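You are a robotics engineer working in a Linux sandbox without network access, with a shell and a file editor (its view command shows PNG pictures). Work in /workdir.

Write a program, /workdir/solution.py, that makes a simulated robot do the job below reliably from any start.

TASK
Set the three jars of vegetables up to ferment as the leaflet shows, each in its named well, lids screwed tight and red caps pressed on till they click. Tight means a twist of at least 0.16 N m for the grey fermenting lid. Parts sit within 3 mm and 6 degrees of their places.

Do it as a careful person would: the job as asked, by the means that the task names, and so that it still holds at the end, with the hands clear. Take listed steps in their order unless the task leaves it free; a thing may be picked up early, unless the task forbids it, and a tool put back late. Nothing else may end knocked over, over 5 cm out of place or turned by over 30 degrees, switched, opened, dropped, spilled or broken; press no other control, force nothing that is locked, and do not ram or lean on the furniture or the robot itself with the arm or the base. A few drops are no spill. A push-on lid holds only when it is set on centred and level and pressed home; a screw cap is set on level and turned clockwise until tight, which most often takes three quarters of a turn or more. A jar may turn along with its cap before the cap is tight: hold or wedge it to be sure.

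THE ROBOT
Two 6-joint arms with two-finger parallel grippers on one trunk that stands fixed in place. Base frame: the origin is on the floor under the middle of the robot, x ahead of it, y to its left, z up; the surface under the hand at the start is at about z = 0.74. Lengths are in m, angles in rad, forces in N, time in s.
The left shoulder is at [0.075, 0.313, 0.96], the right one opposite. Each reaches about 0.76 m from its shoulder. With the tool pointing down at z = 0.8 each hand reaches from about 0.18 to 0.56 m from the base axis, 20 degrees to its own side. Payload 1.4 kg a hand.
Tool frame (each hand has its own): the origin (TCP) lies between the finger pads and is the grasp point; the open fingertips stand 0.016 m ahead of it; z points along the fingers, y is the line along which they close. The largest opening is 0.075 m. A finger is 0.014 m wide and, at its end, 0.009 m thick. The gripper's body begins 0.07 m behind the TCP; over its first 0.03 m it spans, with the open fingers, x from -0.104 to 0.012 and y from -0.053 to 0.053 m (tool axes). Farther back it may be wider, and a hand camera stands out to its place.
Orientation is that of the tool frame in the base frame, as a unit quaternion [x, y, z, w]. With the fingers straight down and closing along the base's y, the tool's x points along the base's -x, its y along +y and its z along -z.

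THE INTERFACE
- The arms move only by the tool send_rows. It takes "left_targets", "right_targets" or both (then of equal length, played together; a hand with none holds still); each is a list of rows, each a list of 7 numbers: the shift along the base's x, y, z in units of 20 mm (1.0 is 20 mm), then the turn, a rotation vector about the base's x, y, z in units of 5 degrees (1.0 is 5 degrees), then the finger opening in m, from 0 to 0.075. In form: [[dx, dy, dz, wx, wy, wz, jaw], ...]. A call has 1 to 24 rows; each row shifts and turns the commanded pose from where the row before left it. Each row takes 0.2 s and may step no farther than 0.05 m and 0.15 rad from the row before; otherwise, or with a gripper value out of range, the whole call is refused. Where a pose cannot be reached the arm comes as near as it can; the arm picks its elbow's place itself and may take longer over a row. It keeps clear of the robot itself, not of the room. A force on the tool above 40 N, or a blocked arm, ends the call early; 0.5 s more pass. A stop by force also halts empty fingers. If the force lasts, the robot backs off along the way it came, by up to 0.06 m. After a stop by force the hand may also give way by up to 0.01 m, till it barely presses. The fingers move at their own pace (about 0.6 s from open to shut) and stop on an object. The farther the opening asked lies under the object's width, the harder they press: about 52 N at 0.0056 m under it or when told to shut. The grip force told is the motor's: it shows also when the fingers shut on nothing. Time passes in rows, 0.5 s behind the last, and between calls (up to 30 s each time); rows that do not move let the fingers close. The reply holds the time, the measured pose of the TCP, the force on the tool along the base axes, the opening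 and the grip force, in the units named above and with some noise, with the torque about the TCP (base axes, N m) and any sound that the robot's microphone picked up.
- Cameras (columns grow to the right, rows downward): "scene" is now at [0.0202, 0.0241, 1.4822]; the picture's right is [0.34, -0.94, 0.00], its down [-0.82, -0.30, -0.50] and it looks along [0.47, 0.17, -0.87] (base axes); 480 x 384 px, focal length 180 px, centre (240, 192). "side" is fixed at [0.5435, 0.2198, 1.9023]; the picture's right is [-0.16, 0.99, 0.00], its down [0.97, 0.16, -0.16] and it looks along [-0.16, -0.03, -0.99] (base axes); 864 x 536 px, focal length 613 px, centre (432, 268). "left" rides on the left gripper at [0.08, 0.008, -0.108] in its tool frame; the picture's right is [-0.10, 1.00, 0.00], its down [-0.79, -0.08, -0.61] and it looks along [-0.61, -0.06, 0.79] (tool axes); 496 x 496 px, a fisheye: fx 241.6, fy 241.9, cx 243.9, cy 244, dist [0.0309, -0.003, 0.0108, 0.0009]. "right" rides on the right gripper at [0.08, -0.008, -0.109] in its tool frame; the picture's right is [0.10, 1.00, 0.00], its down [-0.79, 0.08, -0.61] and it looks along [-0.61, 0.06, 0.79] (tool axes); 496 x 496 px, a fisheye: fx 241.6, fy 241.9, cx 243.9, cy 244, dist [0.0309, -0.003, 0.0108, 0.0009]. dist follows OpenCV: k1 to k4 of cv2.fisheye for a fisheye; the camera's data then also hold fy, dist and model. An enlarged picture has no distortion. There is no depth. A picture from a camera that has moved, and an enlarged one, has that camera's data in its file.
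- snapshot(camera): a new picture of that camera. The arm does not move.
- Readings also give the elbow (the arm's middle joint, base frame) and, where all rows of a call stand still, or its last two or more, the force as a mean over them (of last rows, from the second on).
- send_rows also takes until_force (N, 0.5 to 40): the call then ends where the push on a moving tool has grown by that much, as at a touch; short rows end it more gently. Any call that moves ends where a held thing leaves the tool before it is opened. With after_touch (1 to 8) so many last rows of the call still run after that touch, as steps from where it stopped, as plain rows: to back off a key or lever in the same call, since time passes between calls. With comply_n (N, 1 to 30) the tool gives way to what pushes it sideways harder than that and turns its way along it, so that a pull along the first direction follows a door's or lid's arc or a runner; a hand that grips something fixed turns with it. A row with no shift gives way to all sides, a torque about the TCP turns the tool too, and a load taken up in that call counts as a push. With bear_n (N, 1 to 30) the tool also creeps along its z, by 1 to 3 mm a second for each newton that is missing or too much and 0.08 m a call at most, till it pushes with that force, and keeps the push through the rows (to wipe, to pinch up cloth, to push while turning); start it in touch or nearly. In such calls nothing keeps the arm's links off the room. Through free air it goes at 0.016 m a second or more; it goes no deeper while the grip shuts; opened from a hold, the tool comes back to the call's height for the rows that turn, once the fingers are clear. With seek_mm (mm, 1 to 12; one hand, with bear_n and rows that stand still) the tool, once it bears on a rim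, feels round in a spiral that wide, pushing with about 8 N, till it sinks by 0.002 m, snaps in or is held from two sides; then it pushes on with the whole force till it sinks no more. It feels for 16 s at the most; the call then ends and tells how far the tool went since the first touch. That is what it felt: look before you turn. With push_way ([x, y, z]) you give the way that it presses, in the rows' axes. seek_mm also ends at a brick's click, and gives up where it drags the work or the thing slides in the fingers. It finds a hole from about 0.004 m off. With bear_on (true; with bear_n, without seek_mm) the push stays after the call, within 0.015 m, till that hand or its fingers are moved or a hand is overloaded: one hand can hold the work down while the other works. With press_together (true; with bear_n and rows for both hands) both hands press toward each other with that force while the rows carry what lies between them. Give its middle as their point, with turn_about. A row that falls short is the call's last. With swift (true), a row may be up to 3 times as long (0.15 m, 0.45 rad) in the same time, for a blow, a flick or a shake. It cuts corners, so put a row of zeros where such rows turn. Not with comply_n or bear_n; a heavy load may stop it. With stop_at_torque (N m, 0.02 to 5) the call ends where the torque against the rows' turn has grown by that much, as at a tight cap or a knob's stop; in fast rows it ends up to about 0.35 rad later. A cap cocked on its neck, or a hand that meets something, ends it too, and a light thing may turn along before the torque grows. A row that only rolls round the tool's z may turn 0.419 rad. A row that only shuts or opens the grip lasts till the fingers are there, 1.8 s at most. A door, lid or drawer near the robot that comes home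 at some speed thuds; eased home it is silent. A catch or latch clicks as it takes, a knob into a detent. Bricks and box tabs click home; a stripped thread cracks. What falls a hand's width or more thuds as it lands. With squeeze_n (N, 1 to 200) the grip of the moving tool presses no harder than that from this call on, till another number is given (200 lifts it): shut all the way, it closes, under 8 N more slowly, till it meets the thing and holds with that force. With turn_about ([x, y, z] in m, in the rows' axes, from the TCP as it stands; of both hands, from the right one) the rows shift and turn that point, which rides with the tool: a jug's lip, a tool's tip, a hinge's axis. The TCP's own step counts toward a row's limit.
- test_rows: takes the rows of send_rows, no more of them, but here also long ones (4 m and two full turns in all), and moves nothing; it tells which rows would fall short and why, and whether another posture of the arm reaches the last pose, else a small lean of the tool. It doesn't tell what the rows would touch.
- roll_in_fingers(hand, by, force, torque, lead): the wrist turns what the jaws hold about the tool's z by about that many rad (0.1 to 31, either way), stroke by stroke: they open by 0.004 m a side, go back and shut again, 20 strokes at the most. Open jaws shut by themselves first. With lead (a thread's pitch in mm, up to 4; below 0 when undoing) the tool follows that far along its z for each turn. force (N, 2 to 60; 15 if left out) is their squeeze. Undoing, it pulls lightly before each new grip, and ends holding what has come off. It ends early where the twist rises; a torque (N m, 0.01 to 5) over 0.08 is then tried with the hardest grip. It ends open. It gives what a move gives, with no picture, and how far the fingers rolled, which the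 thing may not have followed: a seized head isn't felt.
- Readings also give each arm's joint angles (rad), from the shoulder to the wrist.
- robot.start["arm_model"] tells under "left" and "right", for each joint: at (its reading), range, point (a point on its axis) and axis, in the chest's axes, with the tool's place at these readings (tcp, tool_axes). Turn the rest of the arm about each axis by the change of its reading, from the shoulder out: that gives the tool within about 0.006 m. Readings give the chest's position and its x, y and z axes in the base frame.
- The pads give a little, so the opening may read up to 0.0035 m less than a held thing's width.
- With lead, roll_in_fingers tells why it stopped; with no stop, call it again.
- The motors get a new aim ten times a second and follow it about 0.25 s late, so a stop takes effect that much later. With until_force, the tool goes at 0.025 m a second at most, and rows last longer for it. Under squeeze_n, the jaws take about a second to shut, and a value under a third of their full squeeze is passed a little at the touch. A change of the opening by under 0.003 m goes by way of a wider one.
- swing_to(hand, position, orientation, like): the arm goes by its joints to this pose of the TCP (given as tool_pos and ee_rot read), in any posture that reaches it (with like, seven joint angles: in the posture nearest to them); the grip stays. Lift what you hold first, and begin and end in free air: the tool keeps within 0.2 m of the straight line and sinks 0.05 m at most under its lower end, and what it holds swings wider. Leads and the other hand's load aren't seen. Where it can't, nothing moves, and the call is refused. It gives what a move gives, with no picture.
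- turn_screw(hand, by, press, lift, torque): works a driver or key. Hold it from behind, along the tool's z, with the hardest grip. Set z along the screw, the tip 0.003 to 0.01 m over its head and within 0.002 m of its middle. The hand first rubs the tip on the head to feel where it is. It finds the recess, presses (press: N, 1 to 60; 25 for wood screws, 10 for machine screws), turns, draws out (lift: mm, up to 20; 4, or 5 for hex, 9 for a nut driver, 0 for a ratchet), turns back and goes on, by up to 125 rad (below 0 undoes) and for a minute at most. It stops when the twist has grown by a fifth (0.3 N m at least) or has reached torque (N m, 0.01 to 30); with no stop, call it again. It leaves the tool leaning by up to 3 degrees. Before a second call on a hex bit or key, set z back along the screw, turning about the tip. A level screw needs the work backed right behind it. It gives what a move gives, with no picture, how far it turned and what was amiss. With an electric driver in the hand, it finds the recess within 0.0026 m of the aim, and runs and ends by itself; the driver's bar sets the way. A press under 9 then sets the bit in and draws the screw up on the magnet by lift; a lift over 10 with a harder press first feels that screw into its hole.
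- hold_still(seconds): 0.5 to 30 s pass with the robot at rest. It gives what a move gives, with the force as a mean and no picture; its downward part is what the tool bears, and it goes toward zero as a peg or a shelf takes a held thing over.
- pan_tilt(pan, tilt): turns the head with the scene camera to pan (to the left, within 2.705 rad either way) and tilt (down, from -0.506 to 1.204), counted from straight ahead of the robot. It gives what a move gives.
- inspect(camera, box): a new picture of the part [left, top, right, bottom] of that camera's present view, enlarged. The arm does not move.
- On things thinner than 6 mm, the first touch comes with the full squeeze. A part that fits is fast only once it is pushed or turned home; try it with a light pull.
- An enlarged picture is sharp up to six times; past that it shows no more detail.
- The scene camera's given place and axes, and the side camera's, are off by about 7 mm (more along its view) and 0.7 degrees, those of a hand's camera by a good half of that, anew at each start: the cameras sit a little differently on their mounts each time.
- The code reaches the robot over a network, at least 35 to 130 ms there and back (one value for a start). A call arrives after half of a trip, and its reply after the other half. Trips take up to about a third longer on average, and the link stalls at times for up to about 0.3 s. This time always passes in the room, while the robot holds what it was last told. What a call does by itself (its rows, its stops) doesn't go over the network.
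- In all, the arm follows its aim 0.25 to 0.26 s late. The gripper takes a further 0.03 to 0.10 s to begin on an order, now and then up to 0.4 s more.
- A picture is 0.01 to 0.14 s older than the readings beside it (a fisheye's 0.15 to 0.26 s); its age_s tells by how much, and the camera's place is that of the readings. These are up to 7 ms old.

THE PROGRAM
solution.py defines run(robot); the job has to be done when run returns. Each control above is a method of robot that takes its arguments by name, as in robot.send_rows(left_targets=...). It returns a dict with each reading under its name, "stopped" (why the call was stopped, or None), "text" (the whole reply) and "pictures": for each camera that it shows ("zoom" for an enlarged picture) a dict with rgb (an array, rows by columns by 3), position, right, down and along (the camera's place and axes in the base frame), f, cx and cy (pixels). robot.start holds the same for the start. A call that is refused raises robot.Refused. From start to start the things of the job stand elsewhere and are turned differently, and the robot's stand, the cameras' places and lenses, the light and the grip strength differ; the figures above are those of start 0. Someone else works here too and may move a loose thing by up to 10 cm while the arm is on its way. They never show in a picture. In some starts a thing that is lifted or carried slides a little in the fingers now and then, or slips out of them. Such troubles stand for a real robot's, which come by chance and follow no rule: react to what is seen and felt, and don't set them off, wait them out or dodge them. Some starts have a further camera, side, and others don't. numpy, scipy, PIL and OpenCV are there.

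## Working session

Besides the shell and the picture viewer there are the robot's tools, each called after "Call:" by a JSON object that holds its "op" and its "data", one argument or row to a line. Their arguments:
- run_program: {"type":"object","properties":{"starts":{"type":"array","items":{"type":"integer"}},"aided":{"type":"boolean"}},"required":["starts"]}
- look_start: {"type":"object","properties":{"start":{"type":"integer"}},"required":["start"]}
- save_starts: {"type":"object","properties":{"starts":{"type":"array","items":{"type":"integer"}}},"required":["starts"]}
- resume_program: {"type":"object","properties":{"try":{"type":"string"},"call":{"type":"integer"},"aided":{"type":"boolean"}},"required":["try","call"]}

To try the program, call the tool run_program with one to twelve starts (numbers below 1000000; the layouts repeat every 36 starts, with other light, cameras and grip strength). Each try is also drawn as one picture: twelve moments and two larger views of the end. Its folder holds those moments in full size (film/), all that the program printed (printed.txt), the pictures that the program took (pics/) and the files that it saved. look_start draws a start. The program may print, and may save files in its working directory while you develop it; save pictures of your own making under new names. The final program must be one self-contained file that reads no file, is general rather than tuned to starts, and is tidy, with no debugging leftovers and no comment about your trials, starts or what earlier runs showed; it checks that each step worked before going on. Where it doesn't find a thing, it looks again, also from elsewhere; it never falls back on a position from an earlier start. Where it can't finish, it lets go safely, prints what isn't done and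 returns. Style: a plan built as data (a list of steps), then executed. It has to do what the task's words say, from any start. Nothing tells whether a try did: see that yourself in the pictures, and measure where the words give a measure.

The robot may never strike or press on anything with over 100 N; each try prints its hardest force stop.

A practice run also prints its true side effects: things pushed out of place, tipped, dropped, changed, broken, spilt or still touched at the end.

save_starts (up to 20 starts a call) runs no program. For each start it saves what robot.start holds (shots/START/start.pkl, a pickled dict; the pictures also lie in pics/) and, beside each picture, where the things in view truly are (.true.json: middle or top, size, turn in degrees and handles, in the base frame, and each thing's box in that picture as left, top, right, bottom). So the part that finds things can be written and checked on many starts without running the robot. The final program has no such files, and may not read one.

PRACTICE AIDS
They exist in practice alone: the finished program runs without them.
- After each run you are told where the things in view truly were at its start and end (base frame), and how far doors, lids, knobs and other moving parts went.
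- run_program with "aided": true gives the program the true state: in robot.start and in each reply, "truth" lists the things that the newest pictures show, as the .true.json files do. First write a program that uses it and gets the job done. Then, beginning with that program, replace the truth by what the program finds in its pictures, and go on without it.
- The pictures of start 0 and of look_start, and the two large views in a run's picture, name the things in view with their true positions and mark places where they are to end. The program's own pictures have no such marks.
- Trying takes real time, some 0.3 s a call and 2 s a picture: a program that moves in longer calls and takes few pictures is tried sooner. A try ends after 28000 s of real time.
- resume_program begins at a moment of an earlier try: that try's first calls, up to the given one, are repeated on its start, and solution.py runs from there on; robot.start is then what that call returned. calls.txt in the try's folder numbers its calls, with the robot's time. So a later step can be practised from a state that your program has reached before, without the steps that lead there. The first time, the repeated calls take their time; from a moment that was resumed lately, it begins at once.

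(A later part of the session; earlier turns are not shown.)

View /workdir/dev/m.png

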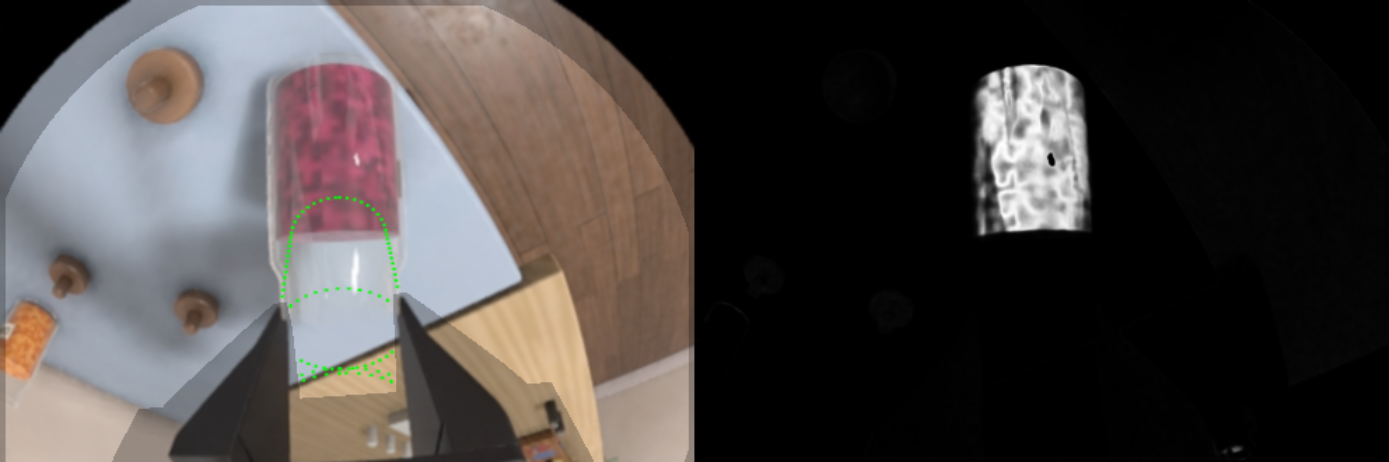

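```bash
cd /workdir/dev; wc -l src/*.py; cat src/40_sight.py
```

```text
   164 src/00_geometry.py
   207 src/10_shapes.py
   154 src/20_view.py
   173 src/30_belief.py
   556 src/40_sight.py
   169 src/50_arm.py
   461 src/60_planner.py
   629 src/70_job.py
  2513 total
# ---------------------------------------------------------------------------- seeing

def blueness(tones):
    return tones[..., 1] - tones[..., 0]


class Look:
    """A picture, the way to locate its camera, and the colour that the table has in it."""

    def __init__(self, view, locate, table_tone):
        self.view, self.locate, self.table_tone, self.colours = view, locate, table_tone, {}

    def local(self, points):
        return carry(inverse(self.locate()[0]), points)

    def likeness(self, colour, points):
        """How much the picture has this colour at these points of the room, from 0 to 1."""
        if colour not in self.colours:
            vivid = norm(COLOURS[colour][:2])
            leeway = [0.07 + 0.17 * vivid, 0.07 + 0.17 * vivid, 0.24 + 0.3 * min(vivid, 0.6)]
            apart = (self.view.tone - self.table_tone - COLOURS[colour]) / leeway
            self.colours[colour] = np.exp(-0.5 * (apart ** 2).sum(-1)).astype(np.float32)
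        return sample(self.colours[colour], self.view.project(self.local(points)))


@dataclass
class Fit:
    twist: np.ndarray
    information: np.ndarray
    pull: np.ndarray
    share: float
    points: np.ndarray
    likeness: float = 0.0


def doubt_in(thing, fit):
    """How many times less than usual a fit is to be trusted; rack and leaflet are modelled roughly."""
    return (1 if fit.share > 0.65 else 3) * (5 if thing.kind in ("rack", "leaflet") else 1)


class Sight:
    """Finds the things with the head's and the hands' cameras and keeps track of them."""

    FURNITURE = ("leaflet", "stand", "rack")
    PARTS = ("jar", "cap", "float", "weight", "lid", "airlock")
    HEAD_SPREAD = spreads(7, 14, 0.7, 0.7)

    def __init__(self, robot, belief, arms):
        self.robot, self.belief, self.arms = robot, belief, arms
        self.head = belief.add(self.HEAD_SPREAD)
        self.lens = {name: View(robot.start["pictures"][name]) for name in ("scene", *arms)}
        self.tones, self.table, self.aimed, self.mirages = {}, None, set(), []
        self.things = [Thing(belief, kind) for kind in self.FURNITURE]
        self.things += [Thing(belief, kind, name) for kind in ("well", "jar") for name in VEGETABLES]
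        self.things += [Thing(belief, kind) for kind in self.PARTS[1:] for _ in VEGETABLES]

    def all(self, kind):
        return [thing for thing in self.things if thing.kind == kind]

    def one(self, kind, colour=None):
        return next(thing for thing in self.all(kind) if colour in (None, thing.colour))

    def placed(self):
        """The things whose place is known, with their poses."""
        return [(thing, thing.frame) for thing in self.things if thing.is_known()]

    def lose(self, thing):
        """Forgets where a thing is, and with it all that sat on it."""
        for other in self.things:
            if other.parent is thing:
                self.lose(other)
        thing.last_seen, thing.known, thing.parent, thing.home, thing.strayed = thing.middle, False, None, False, True

    def inside_table(self, points):
        """How far points lie inside the table's edges."""
        sides = unit(np.roll(self.table, -1, 0) - self.table)
        offsets = points[..., None, :2] - self.table
        return (sides[:, 0] * offsets[..., 1] - sides[:, 1] * offsets[..., 0]).min(-1)

    def table_points(self, step, margin=0.0):
        low, high = self.table.min(0), self.table.max(0)
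        points = grid(np.arange(low[0], high[0], step), np.arange(low[1], high[1], step), [TABLE_Z])
        return points[self.inside_table(points) > margin]

    def cells(self, across, along, overlap=0.06):
        """The corners of the table's parts, when it is divided so; they overlap by that share."""
        sides = sorted((self.table[1] - self.table[0], self.table[3] - self.table[0]), key=norm)
        sides = np.array(sides) / [[across], [along]]
        cells = grid(range(across), range(along))[:, None] + grid(*[[-overlap, 1 + overlap]] * 2)
        return np.insert(self.table[0] + cells @ sides, 2, TABLE_Z, axis=-1)

    def onto_furniture(self, points):
        """Points of the table, lifted onto the stand or the rack where they lie under one."""
        for thing, frame in self.placed():
            if thing.kind in ("stand", "rack"):
                under = shape_distance(thing.shape, carry(inverse(frame), points + 0.008 * UP)) < 0
                points = points + under[:, None] * thing.shape.height * UP
        return points

    # ---- taking pictures

    def take(self, camera, box=None):
        if box is None:
            view = View(self.robot.snapshot(camera=camera)["pictures"][camera])
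            self.lens[camera] = view
        else:
            view = View(self.robot.inspect(camera=camera, box=[float(edge) for edge in box])["pictures"]["zoom"])
        if camera == "scene":
            look = Look(view, lambda: self.belief.join(fixed(view.told), self.head), None)
        else:
            arm = self.arms[camera]
            arm.follow(view.told @ inverse(arm.camera_in_tool))
            look = Look(view, arm.locate_camera, None)
        if self.table is None:
            self.table = self.find_table(look)
        points = look.local(self.table_points(0.012))
        tones = sample(view.tone, view.project(points))[view.shows(points)]
        least = blueness(self.tones[camera]) - 0.15 if camera in self.tones else -1.0
        tones = tones[(tones[:, 2] > 3.9) & (blueness(tones) > least)]
        if len(tones) > 40:
            self.tones[camera] = np.median(tones[blueness(tones) > np.percentile(blueness(tones), 80) - 0.06], 0)
        look.table_tone = self.tones.get(camera, self.tones.get("scene"))
        if look.table_tone is None:
            raise Trouble("the table is not in view")
        return look

    def box_round(self, camera, points, least):
        """A box of the camera's shape round these points of its frame, at least that many pixels high."""
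        lens = self.lens[camera]
        pixels = lens.project(points)
        shape = lens.size / lens.size[1]
        half = shape * min(max((np.ptp(pixels, axis=0) / shape).max(), least), 0.75 * lens.size[1]) / 2
        middle = np.clip((pixels.min(0) + pixels.max(0)) / 2, half, lens.size - half)
        return np.r_[middle - half, middle + half]

    @staticmethod
    def find_table(look):
        """Corners of the table, the bluest patch of its size, counter-clockwise."""
        blue = cv2.GaussianBlur(blueness(look.view.tone), (0, 0), 0.7)
        xs, ys = span(0.7, 0.01), span(1.3, 0.01)
        cells, size = grid(xs, ys, [0.0]), (TABLE_SIZE / 0.01).round().astype(int)
        level, best = None, (-np.inf, None)
        for frame in pose([0.55, 0.2, TABLE_Z]) @ spin(span(25 * DEG, 1 * DEG)):
            points = look.local(carry(frame, cells))
            shown, values = look.view.shows(points), sample(blue, look.view.project(points))
            level = np.percentile(values[shown], 92) - 0.15 if level is None else level
            votes = (((values - level) / 0.08).clip(-1, 1) * shown).reshape(len(xs), len(ys))
            score = cv2.boxFilter(votes, -1, size[::-1].tolist(), borderType=cv2.BORDER_CONSTANT)
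            best = max(best, (score.max(), frame @ pose(cells[score.argmax()])), key=lambda choice: choice[0])
        if best[0] < 0:
            raise Trouble("the table is not in view")
        return carry(best[1], np.c_[[(-1, -1), (1, -1), (1, 1), (-1, 1)] * TABLE_SIZE / 2, np.zeros(4)])[:, :2]

    # ---- measuring things that are roughly known

    def unhidden(self, look, points, others):
        """Which of these points of the room the picture shows, given the other things."""
        camera = look.locate()[0]
        shown = look.view.shows(carry(inverse(camera), points))
        middle, eye = points.mean(0), camera[:3, 3]
        reach, way = norm(points - middle, axis=1).max() + 0.11, unit(eye - middle)
        for other, frame in others:
            if other.shape.prism or norm(np.cross(frame[:3, 3] - middle, way)) < reach:
                local = carry(inverse(frame), np.r_[points, [eye]])
                shown &= ~hidden_by(other.shape, local[:-1], local[-1])
        return shown

    @staticmethod
    def is_veiled(look, thing, others):
        """Whether a thing is seen through the wall of a clear one, other than its own base."""
        ray = np.linspace(thing.middle, look.locate()[0][:3, 3], 60)
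        return any(shape_distance(other.shape, carry(inverse(frame), ray)).min() < 0.003 for other, frame in others
                   if other.kind in ("jar", "airlock") and other is not thing.parent and not thing.shape.prism)

    def visible_outline(self, look, shape, frame, others):
        """The rows of a shape's outline that show with it at this pose, and their share of all."""
        eye = (inverse(frame) @ look.locate()[0])[:3, 3]
        rows = outline(shape, eye, 2.5 * norm(eye) / look.view.focal[0])
        shown = self.unhidden(look, carry(frame, rows[:, :3]), others)
        return rows[shown], shown.mean()

    def fit(self, look, thing, frame, prior, others):
        """Fits a thing's outline, starting from this pose in the room."""
        camera = look.locate()[0]
        seen = inverse(camera) @ frame
        rows = self.visible_outline(look, thing.shape, frame, others)[0]
        twist = search_outline(look.view, seen, rows, prior) if len(rows) >= 10 else np.zeros(6)
        fit = Fit(*fit_outline(look.view, seen, lambda at: self.visible_outline(look, thing.shape, camera @ at, others)[0],
                               twist, prior, (2.0, 1.3, 1.0)))
        if thing.shape.dye and not (thing.known and thing.parent):
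            points = carry(frame @ nudge(fit.twist), np.array(thing.shape.dye) * MM)
            likeness = look.likeness(thing.colour, points)[self.unhidden(look, points, others)]
            if len(likeness) > 3:
                fit.likeness = likeness.mean()
                fit.share *= min((0.65 if thing.known else 0.4) + 2 * fit.likeness, 1.0)
        return fit

    def absorb(self, look, seen, slopes, fit, doubt=1.0):
        """Takes a fit in, no firmer than the outline's model deserves."""
        points = carry(seen, fit.points)
        middle, size = points.mean(0), norm(points.std(0))
        blur = doubt * np.hypot(0.3 * norm(middle) / look.view.focal[0], 0.12 * MM)
        floor = np.diag([blur ** 2] * 3 + [(1.5 * blur / size) ** 2] * 3)
        floor[:3, :3] += np.outer(middle, middle) * (0.7 * blur / size) ** 2
        about = adjoint(inverse(seen) @ pose(middle))
        damping = np.linalg.inv(np.eye(6) + fit.information @ about @ floor @ about.T)
        self.belief.absorb(slopes, damping @ fit.information, damping @ fit.pull)

    def measure(self, look, thing, placed):
        """Whether a thing is where it is thought to be, or close by; None if the picture cannot tell."""
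        others = [entry for entry in placed if entry[0] is not thing]
        frame = thing.frame
        seen, slopes = relative(thing.locate(), look.locate())
        rows, showing = self.visible_outline(look, thing.shape, frame, others)
        if len(rows) < 16 or (showing < 0.3 and not thing.shape.prism):
            return None
        fit = self.fit(look, thing, frame, self.belief.spread(slopes), others)
        if fit.share < 0.7 and showing > 0.5:
            play = slopes[:, thing.part] * thing.play
            wider = self.fit(look, thing, frame, self.belief.spread(slopes) + play @ play.T, others)
            if wider.share > max(fit.share + 0.15, 0.6):
                self.belief.loosen(thing.part, thing.play)
                fit = wider
        thing.match = fit.share
        if fit.share < 0.45:
            plain = showing > 0.7 and len(rows) > 30 and not self.is_veiled(look, thing, others)
            return False if plain and fit.share * fit.likeness < 0.15 else None
        self.absorb(look, seen, slopes, fit, doubt_in(thing, fit))
        return True

    def register(self, look, placed):
        """Lays the outlines of all things on the picture at once, where the camera's place is too vague."""
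        outlines = {}
        for thing, frame in placed:
            if thing.kind not in ("rack", "leaflet") and not thing.in_hand():
                rows = self.visible_outline(look, thing.shape, frame, [entry for entry in placed if entry[0] is not thing])[0]
                outlines[thing] = np.c_[carry(frame, rows[:, :3]), rows[:, 3:] @ frame[:3, :3].T]
        world = np.concatenate([np.zeros((0, 6)), *outlines.values()])
        if len(world) < 60 or sum(len(rows) > 10 for rows in outlines.values()) < 2:
            return
        frame, moves = max(outlines, key=lambda thing: len(outlines[thing]) * (thing.kind != "stand")).locate()
        moves = np.r_[(adjoint(pose(-frame[:3, 3])) @ moves)[:3], 0 * moves[3:]]
        seen, slopes = relative((np.eye(4), moves), look.locate())
        prior, flow = self.belief.spread(slopes), look.view.flow(seen, world[::10, :3])
        if np.einsum("nij,jk,nik->", flow, prior, flow) / len(flow) < 6 ** 2:
            return
        twist = search_outline(look.view, seen, world, prior)
        fit = Fit(*fit_outline(look.view, seen, lambda at: world[look.view.shows(carry(at, world[:, :3]))],
                               twist, prior, (4.0, 3.0, 2.0, 1.5)))
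        if fit.share > 0.3:
            self.absorb(look, seen, slopes, fit, 5.0)

    def observe(self, look, things):
        """Measures these things in one picture; tells of each whether it is there."""
        self.register(look, self.placed())
        verdicts = {}
        for thing in things:
            if thing.is_known():
                verdicts[thing] = self.measure(look, thing, self.placed())
        return verdicts

    # ---- finding things anew

    def scan(self, look, thing, places, stance):
        """The best of these places for a thing in one stance: a list of (score, pose)."""
        shape, camera = thing.shape, look.locate()[0]
        places = places[look.view.shows(look.local(places + (stance @ [0, 0, shape.height / 2, 1])[:3]))]
        colour = np.ones(len(places))
        if shape.dye:
            dye = carry(stance, np.array(shape.dye) * MM)
            for some in (dye[::len(dye) // 3], dye):
                colour = look.likeness(thing.colour, places[:, None] + some).mean(1) if len(places) else colour
                places, colour = places[colour > 0.2], colour[colour > 0.2]
        if not len(places):
            return []
        best = np.argsort(-colour)[:800 if shape.prism else None]
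        places, colour = places[best], colour[best]
        frames = pose(places) @ stance
        eyes = (inverse(frames) @ camera)[:, :3, 3]
        facing, usual = np.arctan2(eyes[:, 1], eyes[:, 0]), np.median(eyes, 0)
< truncated lines 291-326 >
...table; upright round things have no turn to speak of."""
        return spreads(across, 0.3, 0.2, twirl if shape.prism or lean(frame) > 1 else 0.0)

    def fit_resting(self, look, thing, frame, others):
        """Fits a thing's outline, taking it to rest on the table close to this pose."""
        about = adjoint(pose(axes=frame[:3, :3].T)) * self.table_spread(thing.shape, frame, 4, 3)
        return self.fit(look, thing, frame, about @ about.T, others)

    def lay(self, thing, frame, across):
        """Takes a thing to rest on the table, to within so many mm."""
        thing.put(None, frame, self.table_spread(thing.shape, frame, across, 5), self.table_spread(thing.shape, frame, 10, 6))

    def adopt(self, look, thing):
        """Ties a thing that was just found to the picture that it was found in."""
        seen, slopes = relative(thing.locate(), look.locate())
        play = slopes[:, thing.part] * thing.play / 8
        others = [entry for entry in self.placed() if entry[0] is not thing]
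        fit = self.fit(look, thing, thing.frame, play @ play.T + 1e-8 * np.eye(6), others)
        self.absorb(look, seen, slopes, fit, doubt_in(thing, fit) * (3 if thing.kind == "stand" else 1))

    @staticmethod
    def is_vacant(shape, frame, placed):
        """Whether a shape at this pose would leave the known things their room."""
        core = [(0, 0, shape.height / 2 / MM)] + [point for radius, bottom, top in shape.bodies
                                                  for point in ring(0.7 * radius, (bottom + top) / 2, 6)]
        core = carry(frame, np.array(core) * MM)
        return all(shape_distance(other.shape, carry(inverse(at), core)).min() > 0 for other, at in placed)

    def is_mirage(self, shape, frame):
        """Whether a close look has already shown that no such thing rests so."""
        return any(other is shape and norm((frame - at) @ [0, 0, shape.height / 2, 1]) < 0.02 and frame[:3, 2] @ at[:3, 2] > 0.7
                   for other, at in self.mirages)

    def missing(self, kind):
        """Groups of like things of a kind whose place is not known."""
        lost = [thing for thing in self.all(kind) if not thing.known]
        return [[thing for thing in lost if thing.colour == colour] for colour in dict.fromkeys(t.colour for t in lost)]

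    def unexplained(self, look):
        """A picture with only those lines left that may lie over the table and belong to no known thing."""
        corners = np.c_[self.table, np.full(4, TABLE_Z)]
        free = look.view.silhouette(look.local((corners[:, None] + np.array([(0, 0, 0), *ring(0.02, 0.035, 4)])).reshape(-1, 3)))
        for thing, frame in self.placed():
            if thing.kind != "well":
                free &= ~look.view.silhouette(look.local(carry(frame, hull_of(thing.shape))))
        return Look(look.view.only(free), look.locate, look.table_tone)

    @staticmethod
    def promising(looks, thing, places, stance):
        """The places, best first, over which a picture shows the thing's colour or, for a clear one, edges unaccounted for."""
        shape = thing.shape
        height = carry(stance, np.mean(shape.dye, 0) * MM if shape.dye else 0.65 * shape.height * UP)[2]
        points, promise = places + height * UP, np.zeros(len(places))
        for look in looks:
            local = look.local(points)
            if shape.dye:
                aside = shape.bodies[0][0] * 0.7 * MM * np.array(ring(1, 0, 3))
                likely = look.likeness(thing.colour, points[:, None] + aside).mean(1)
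            else:
                blur = 7 * MM * look.view.focal[0] / np.median(local[:, 2].clip(0.1))
                likely = sample(cv2.GaussianBlur(norm(look.view.lines, axis=2), (0, 0), blur), look.view.project(local))
            promise = np.maximum(promise, likely * look.view.shows(local))
        return places[np.argsort(-promise)[:(promise > 0.16).sum()]]

    def search(self, looks, kinds, near=None, fallen=False):
        """Finds what is missing of these kinds in these pictures; if asked, near a point, and also what has fallen over."""
        for wanted in [group for kind in kinds for group in self.missing(kind)]:
            thing, shape = wanted[0], wanted[0].shape
            rests = looks if shape.dye else [self.unexplained(look) for look in looks]
            places = self.table_points(0.008 if shape.prism else 0.0035)
            if near is not None:
                places = places[norm(places[:, :2] - near[:2], axis=1) < 0.2]
            if shape.prism:
                foot = hull_of(shape)[hull_of(shape)[:, 2] == 0]
                places = places[self.unhidden(looks[0], places + shape.dye[0][2] * MM * UP, self.placed())]
                trials = [(places[self.inside_table(places[:, None] + carry(stance, foot)).min(1) > -0.03], stance)
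                          for stance in spin(span(0.7 if thing.kind == "leaflet" else np.pi / 2, 0.05))]
            else:
                trials, places = [], self.onto_furniture(places)
                for angle in (0, *shape.falls * fallen):
                    ways = stances(shape, [angle])
                    likely = self.promising(rests, thing, places[::2 if len(ways) > 1 and shape.dye else 1], ways[0])
                    trials += [(likely[:None if len(ways) == 1 or shape.dye else 900], stance) for stance in ways]
            self.discover(looks, rests, wanted, trials)

    def name_wells(self, looks):
        """Gives each well of the stand the vegetable whose colour its floor has."""
        stand = self.one("stand")
        seats = pose([[0, step * WELL_PITCH, WELL_FLOOR] for step in (-1, 0, 1)])
        floors = carry(stand.frame @ seats, np.array(ring(8, 0)) * MM)
        likeness = np.max([[(look.likeness(name, floors) * look.view.shows(look.local(floors))).mean(1)
                            for name in VEGETABLES] for look in looks], 0)
        order = max(itertools.permutations(range(3)), key=lambda order: likeness[range(3), order].sum())
        if np.sort(likeness[range(3), order])[1] < 0.15:
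            raise Trouble("the wells' colours are not to be seen")
        for name, index in zip(VEGETABLES, order):
            self.one("well", name).put(stand, seats[index], spreads(0.15, 0.1, 0.1), np.zeros(6))

    def gauge_head(self, look):
        """Learns from the stand's size in an enlarged picture how far along its view the head's camera sits."""
        stand = self.one("stand")
        self.belief.loosen(self.head, [0, 0, self.HEAD_SPREAD[2], 0, 0, 0])
        self.belief.loosen(stand.part, stand.play / 2)
        self.measure(look, stand, self.placed())

    def unsettle(self, share):
        """Grows less sure of the cameras, the arms and the things' places, in case an early fit was a false one."""
        self.belief.loosen(self.head, share * self.HEAD_SPREAD)
        for arm in self.arms.values():
            self.belief.loosen(arm.offsets, np.full(6, share * 0.02))
            self.belief.loosen(arm.foot, share * arm.FOOT_SPREAD)
        for thing in self.things:
            if thing.known and not isinstance(thing.parent, Thing):
                self.belief.loosen(thing.part, share * thing.play)

    def survey(self):
        """Checks all things with the head's camera and looks for the missing; the arms must be aside."""
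        camera = self.take("scene").locate()[0]
        stand = self.one("stand")
        before = stand.frame

        def zoom(corners):
            return self.take("scene", self.box_round("scene", carry(inverse(camera), np.r_[corners, corners + 0.08 * UP]), 70))

        whole = zoom(self.cells(1, 1)[0])
        for thing, there in self.observe(whole, [self.one(kind) for kind in self.FURNITURE]).items():
            thing.known = there is not False
        self.search([whole], self.FURNITURE)
        if not stand.known:
            raise Trouble("the stand is not to be seen")
        if (stand.frame.T @ before)[0, 0] < 0:
            stand.rest = stand.rest @ spin(np.pi)
        if not self.one("well").known:
            self.gauge_head(zoom(carry(stand.frame, hull_of(stand.shape))))
        looks = [zoom(corners) for corners in self.cells(2, 3)]
        if not self.one("well").known:
            self.name_wells(looks)
        verdicts = [self.observe(look, self.things) for look in looks]
        for thing in self.things:
            said = [verdict.get(thing) for verdict in verdicts]
            if (thing.parent is None or thing.kind == "cap") and not thing.shape.prism and False in said and True not in said:
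                self.lose(thing)
        self.search(looks, self.PARTS)
        self.search(looks, [kind for kind in self.PARTS if SHAPES[kind].dye and any(thing.strayed for thing in self.all(kind))],
                    fallen=True)

    # ---- the hands' cameras

    def hand_look(self, side, box=None):
        """A picture of a hand's camera in which the gripper itself is left out."""
        arm = self.arms[side]
        if side not in self.aimed:
            self.aim_camera(arm)
        look = self.take(side, box)
        tool = relative(arm.locate(), look.locate())[0]
        for corners in (on_finger(FINGER_HULL, arm.opening, 1), on_finger(FINGER_HULL, arm.opening, -1), np.array(PALM_HULL) * MM):
            look.view.open[look.view.silhouette(carry(tool, corners))] = 0
        return look

    def aim_camera(self, arm):
        """Learns from the open fingertips how a hand's camera sits on its mount."""
        rows = finger_outline(arm.opening)
        look = self.take(arm.side, self.box_round(arm.side, carry(inverse(arm.camera_in_tool), rows[:, :3]), 200))
        seen, slopes = relative(arm.locate(), look.locate())
        prior = self.belief.spread(slopes)
        twist = search_outline(look.view, seen, rows, prior)
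        fit = Fit(*fit_outline(look.view, seen, lambda at: rows, twist, prior, (4.0, 3.0, 2.0, 1.3, 1.0)))
        if fit.share > 0.7:
            self.absorb(look, seen, slopes, fit)
            self.aimed.add(arm.side)

    def glance(self, side):
        """Measures all that a hand's whole picture shows; gives the picture and the verdicts."""
        look = self.hand_look(side)
        eye = look.locate()[0][:3, 3]
        near = [thing for thing, frame in self.placed()
                if thing.kind not in ("rack", "leaflet") and norm(frame[:3, 3] - eye) < 0.5]
        plainness = {"stand": 0, "well": 2, "jar": 2, "airlock": 3}
        return look, self.observe(look, sorted(near, key=lambda thing: (plainness.get(thing.kind, 1), norm(thing.middle - eye))))

    def comb(self, side, middle):
        """Looks for all that is missing in a hand's enlarged pictures of the table round a point."""
        whole = self.glance(side)[0]
        camera = self.arms[side].locate_camera()[0]
        for corners in sorted(self.cells(4, 10, 0.2), key=lambda corners: norm(corners.mean(0) - middle))[:4]:
            if any(self.missing(kind) for kind in self.PARTS):
                look = self.hand_look(side, self.box_round(side, carry(inverse(camera), corners), 120))
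                self.search([look], self.PARTS, corners.mean(0), fallen=True)
        self.search([whole], ["jar"], middle, fallen=True)

    def close_look(self, side, things, margin):
        """An enlarged picture of these things from a hand's camera."""
        camera = self.arms[side].locate_camera()[0]
        points = np.concatenate([carry(thing.frame, outline(thing.shape, (inverse(thing.frame) @ camera)[:3, 3], 0.004)[:, :3])
                                 for thing in things])
        points = (points[:, None] + margin * np.r_[np.eye(3), -np.eye(3)]).reshape(-1, 3)
        return self.hand_look(side, self.box_round(side, carry(inverse(camera), points), 120))

    def peer(self, side, things, context=(), margin=0.01):
        """Measures these things in an enlarged picture of a hand's camera."""
        return self.observe(self.close_look(side, things, margin), [*context, *things])

    def follow_slide(self, look, thing):
        """Sees whether a held part has slid or swung between the pads; if so, that is taken in."""
        others, pinch = [entry for entry in self.placed() if entry[0] is not thing], thing.parent.frame @ pose(GRASP_POINT)
        closing, finds = pinch[:3, 1], []
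        pinched = grid(span(0.009, 0.003), np.arange(-0.003, thing.shape.height + 0.006, 0.003))
        for axes in turn(span(72 * DEG, 6 * DEG)[:, None] * closing) @ thing.frame[:3, :3]:
            places = pinch[:3, 3] - pinched @ [np.cross(closing, axes[:, 2]), axes[:, 2]]
            finds += self.scan(look, thing, places, pose(axes=axes))[:1]
        frames = [thing.frame] + [frame for _, frame in sorted(finds, key=lambda find: -find[0])[:6]]
        slopes = relative(thing.locate(), look.locate())[1]
        play = slopes[:, thing.part] * thing.play / 2
        fits = [self.fit(look, thing, frame, self.belief.spread(slopes) + play @ play.T, others) for frame in frames]
        fit, frame = max(zip(fits, frames), key=lambda choice: choice[0].share)
        if fit.share > max(fits[0].share + 0.08, 0.5):
            thing.rest = thing.rest @ inverse(thing.frame) @ frame @ nudge(fit.twist)
            self.belief.loosen(thing.part, thing.play / 2)

    def rests_otherwise(self, side, thing):
        """Whether a close picture shows that a part stands or lies in another way; if so, that is taken in."""
        shape, others = thing.shape, [entry for entry in self.placed() if entry[0] is not thing]
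        look = self.close_look(side, [thing], 0.01 + 0.3 * shape.height * (lean(thing.frame) > 1))
        places = self.onto_furniture(thing.middle * [1, 1, 0] + grid(span(0.03, 0.003), span(0.03, 0.003), [TABLE_Z]))
        frames, plainest = [], shape.lathes[0].profile
        for angle in (0, *shape.falls):
            finds = [find for stance in stances(shape, [angle]) for find in self.scan(look, thing, places, stance)[:2]]
            frames += [frame for _, frame in sorted(finds, key=lambda find: -find[0])[:4]]
        frames += [frame @ pose(height * UP, turn(np.pi * frame[2, :3])) for frame in [thing.frame, *frames]
                   if abs(frame[2, 2]) < 0.1 for height in {shape.height, (plainest[0][1] + plainest[-1][1]) * MM}]
        frames = [thing.frame] + [frame for frame in frames if self.is_vacant(shape, frame, others)]
        fits = [self.fit_resting(look, thing, frame, others) for frame in frames]
        distances = norm(look.local(np.array(frames)[:, :3, 3]), axis=1)
        evidence = distances / distances[0] * [len(fit.points) * (fit.share - 0.25) for fit in fits]
        fit, frame = fits[evidence.argmax()], frames[evidence.argmax()]
        if fit.share < 0.6 or evidence.max() < max(thing.conviction * evidence[0], 25) or frame[:3, 2] @ frames[0][:3, 2] > 0.9:
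            return False
        self.lay(thing, frame @ nudge(fit.twist), 5)
        self.adopt(look, thing)
        thing.conviction *= 1.12
        return True
```

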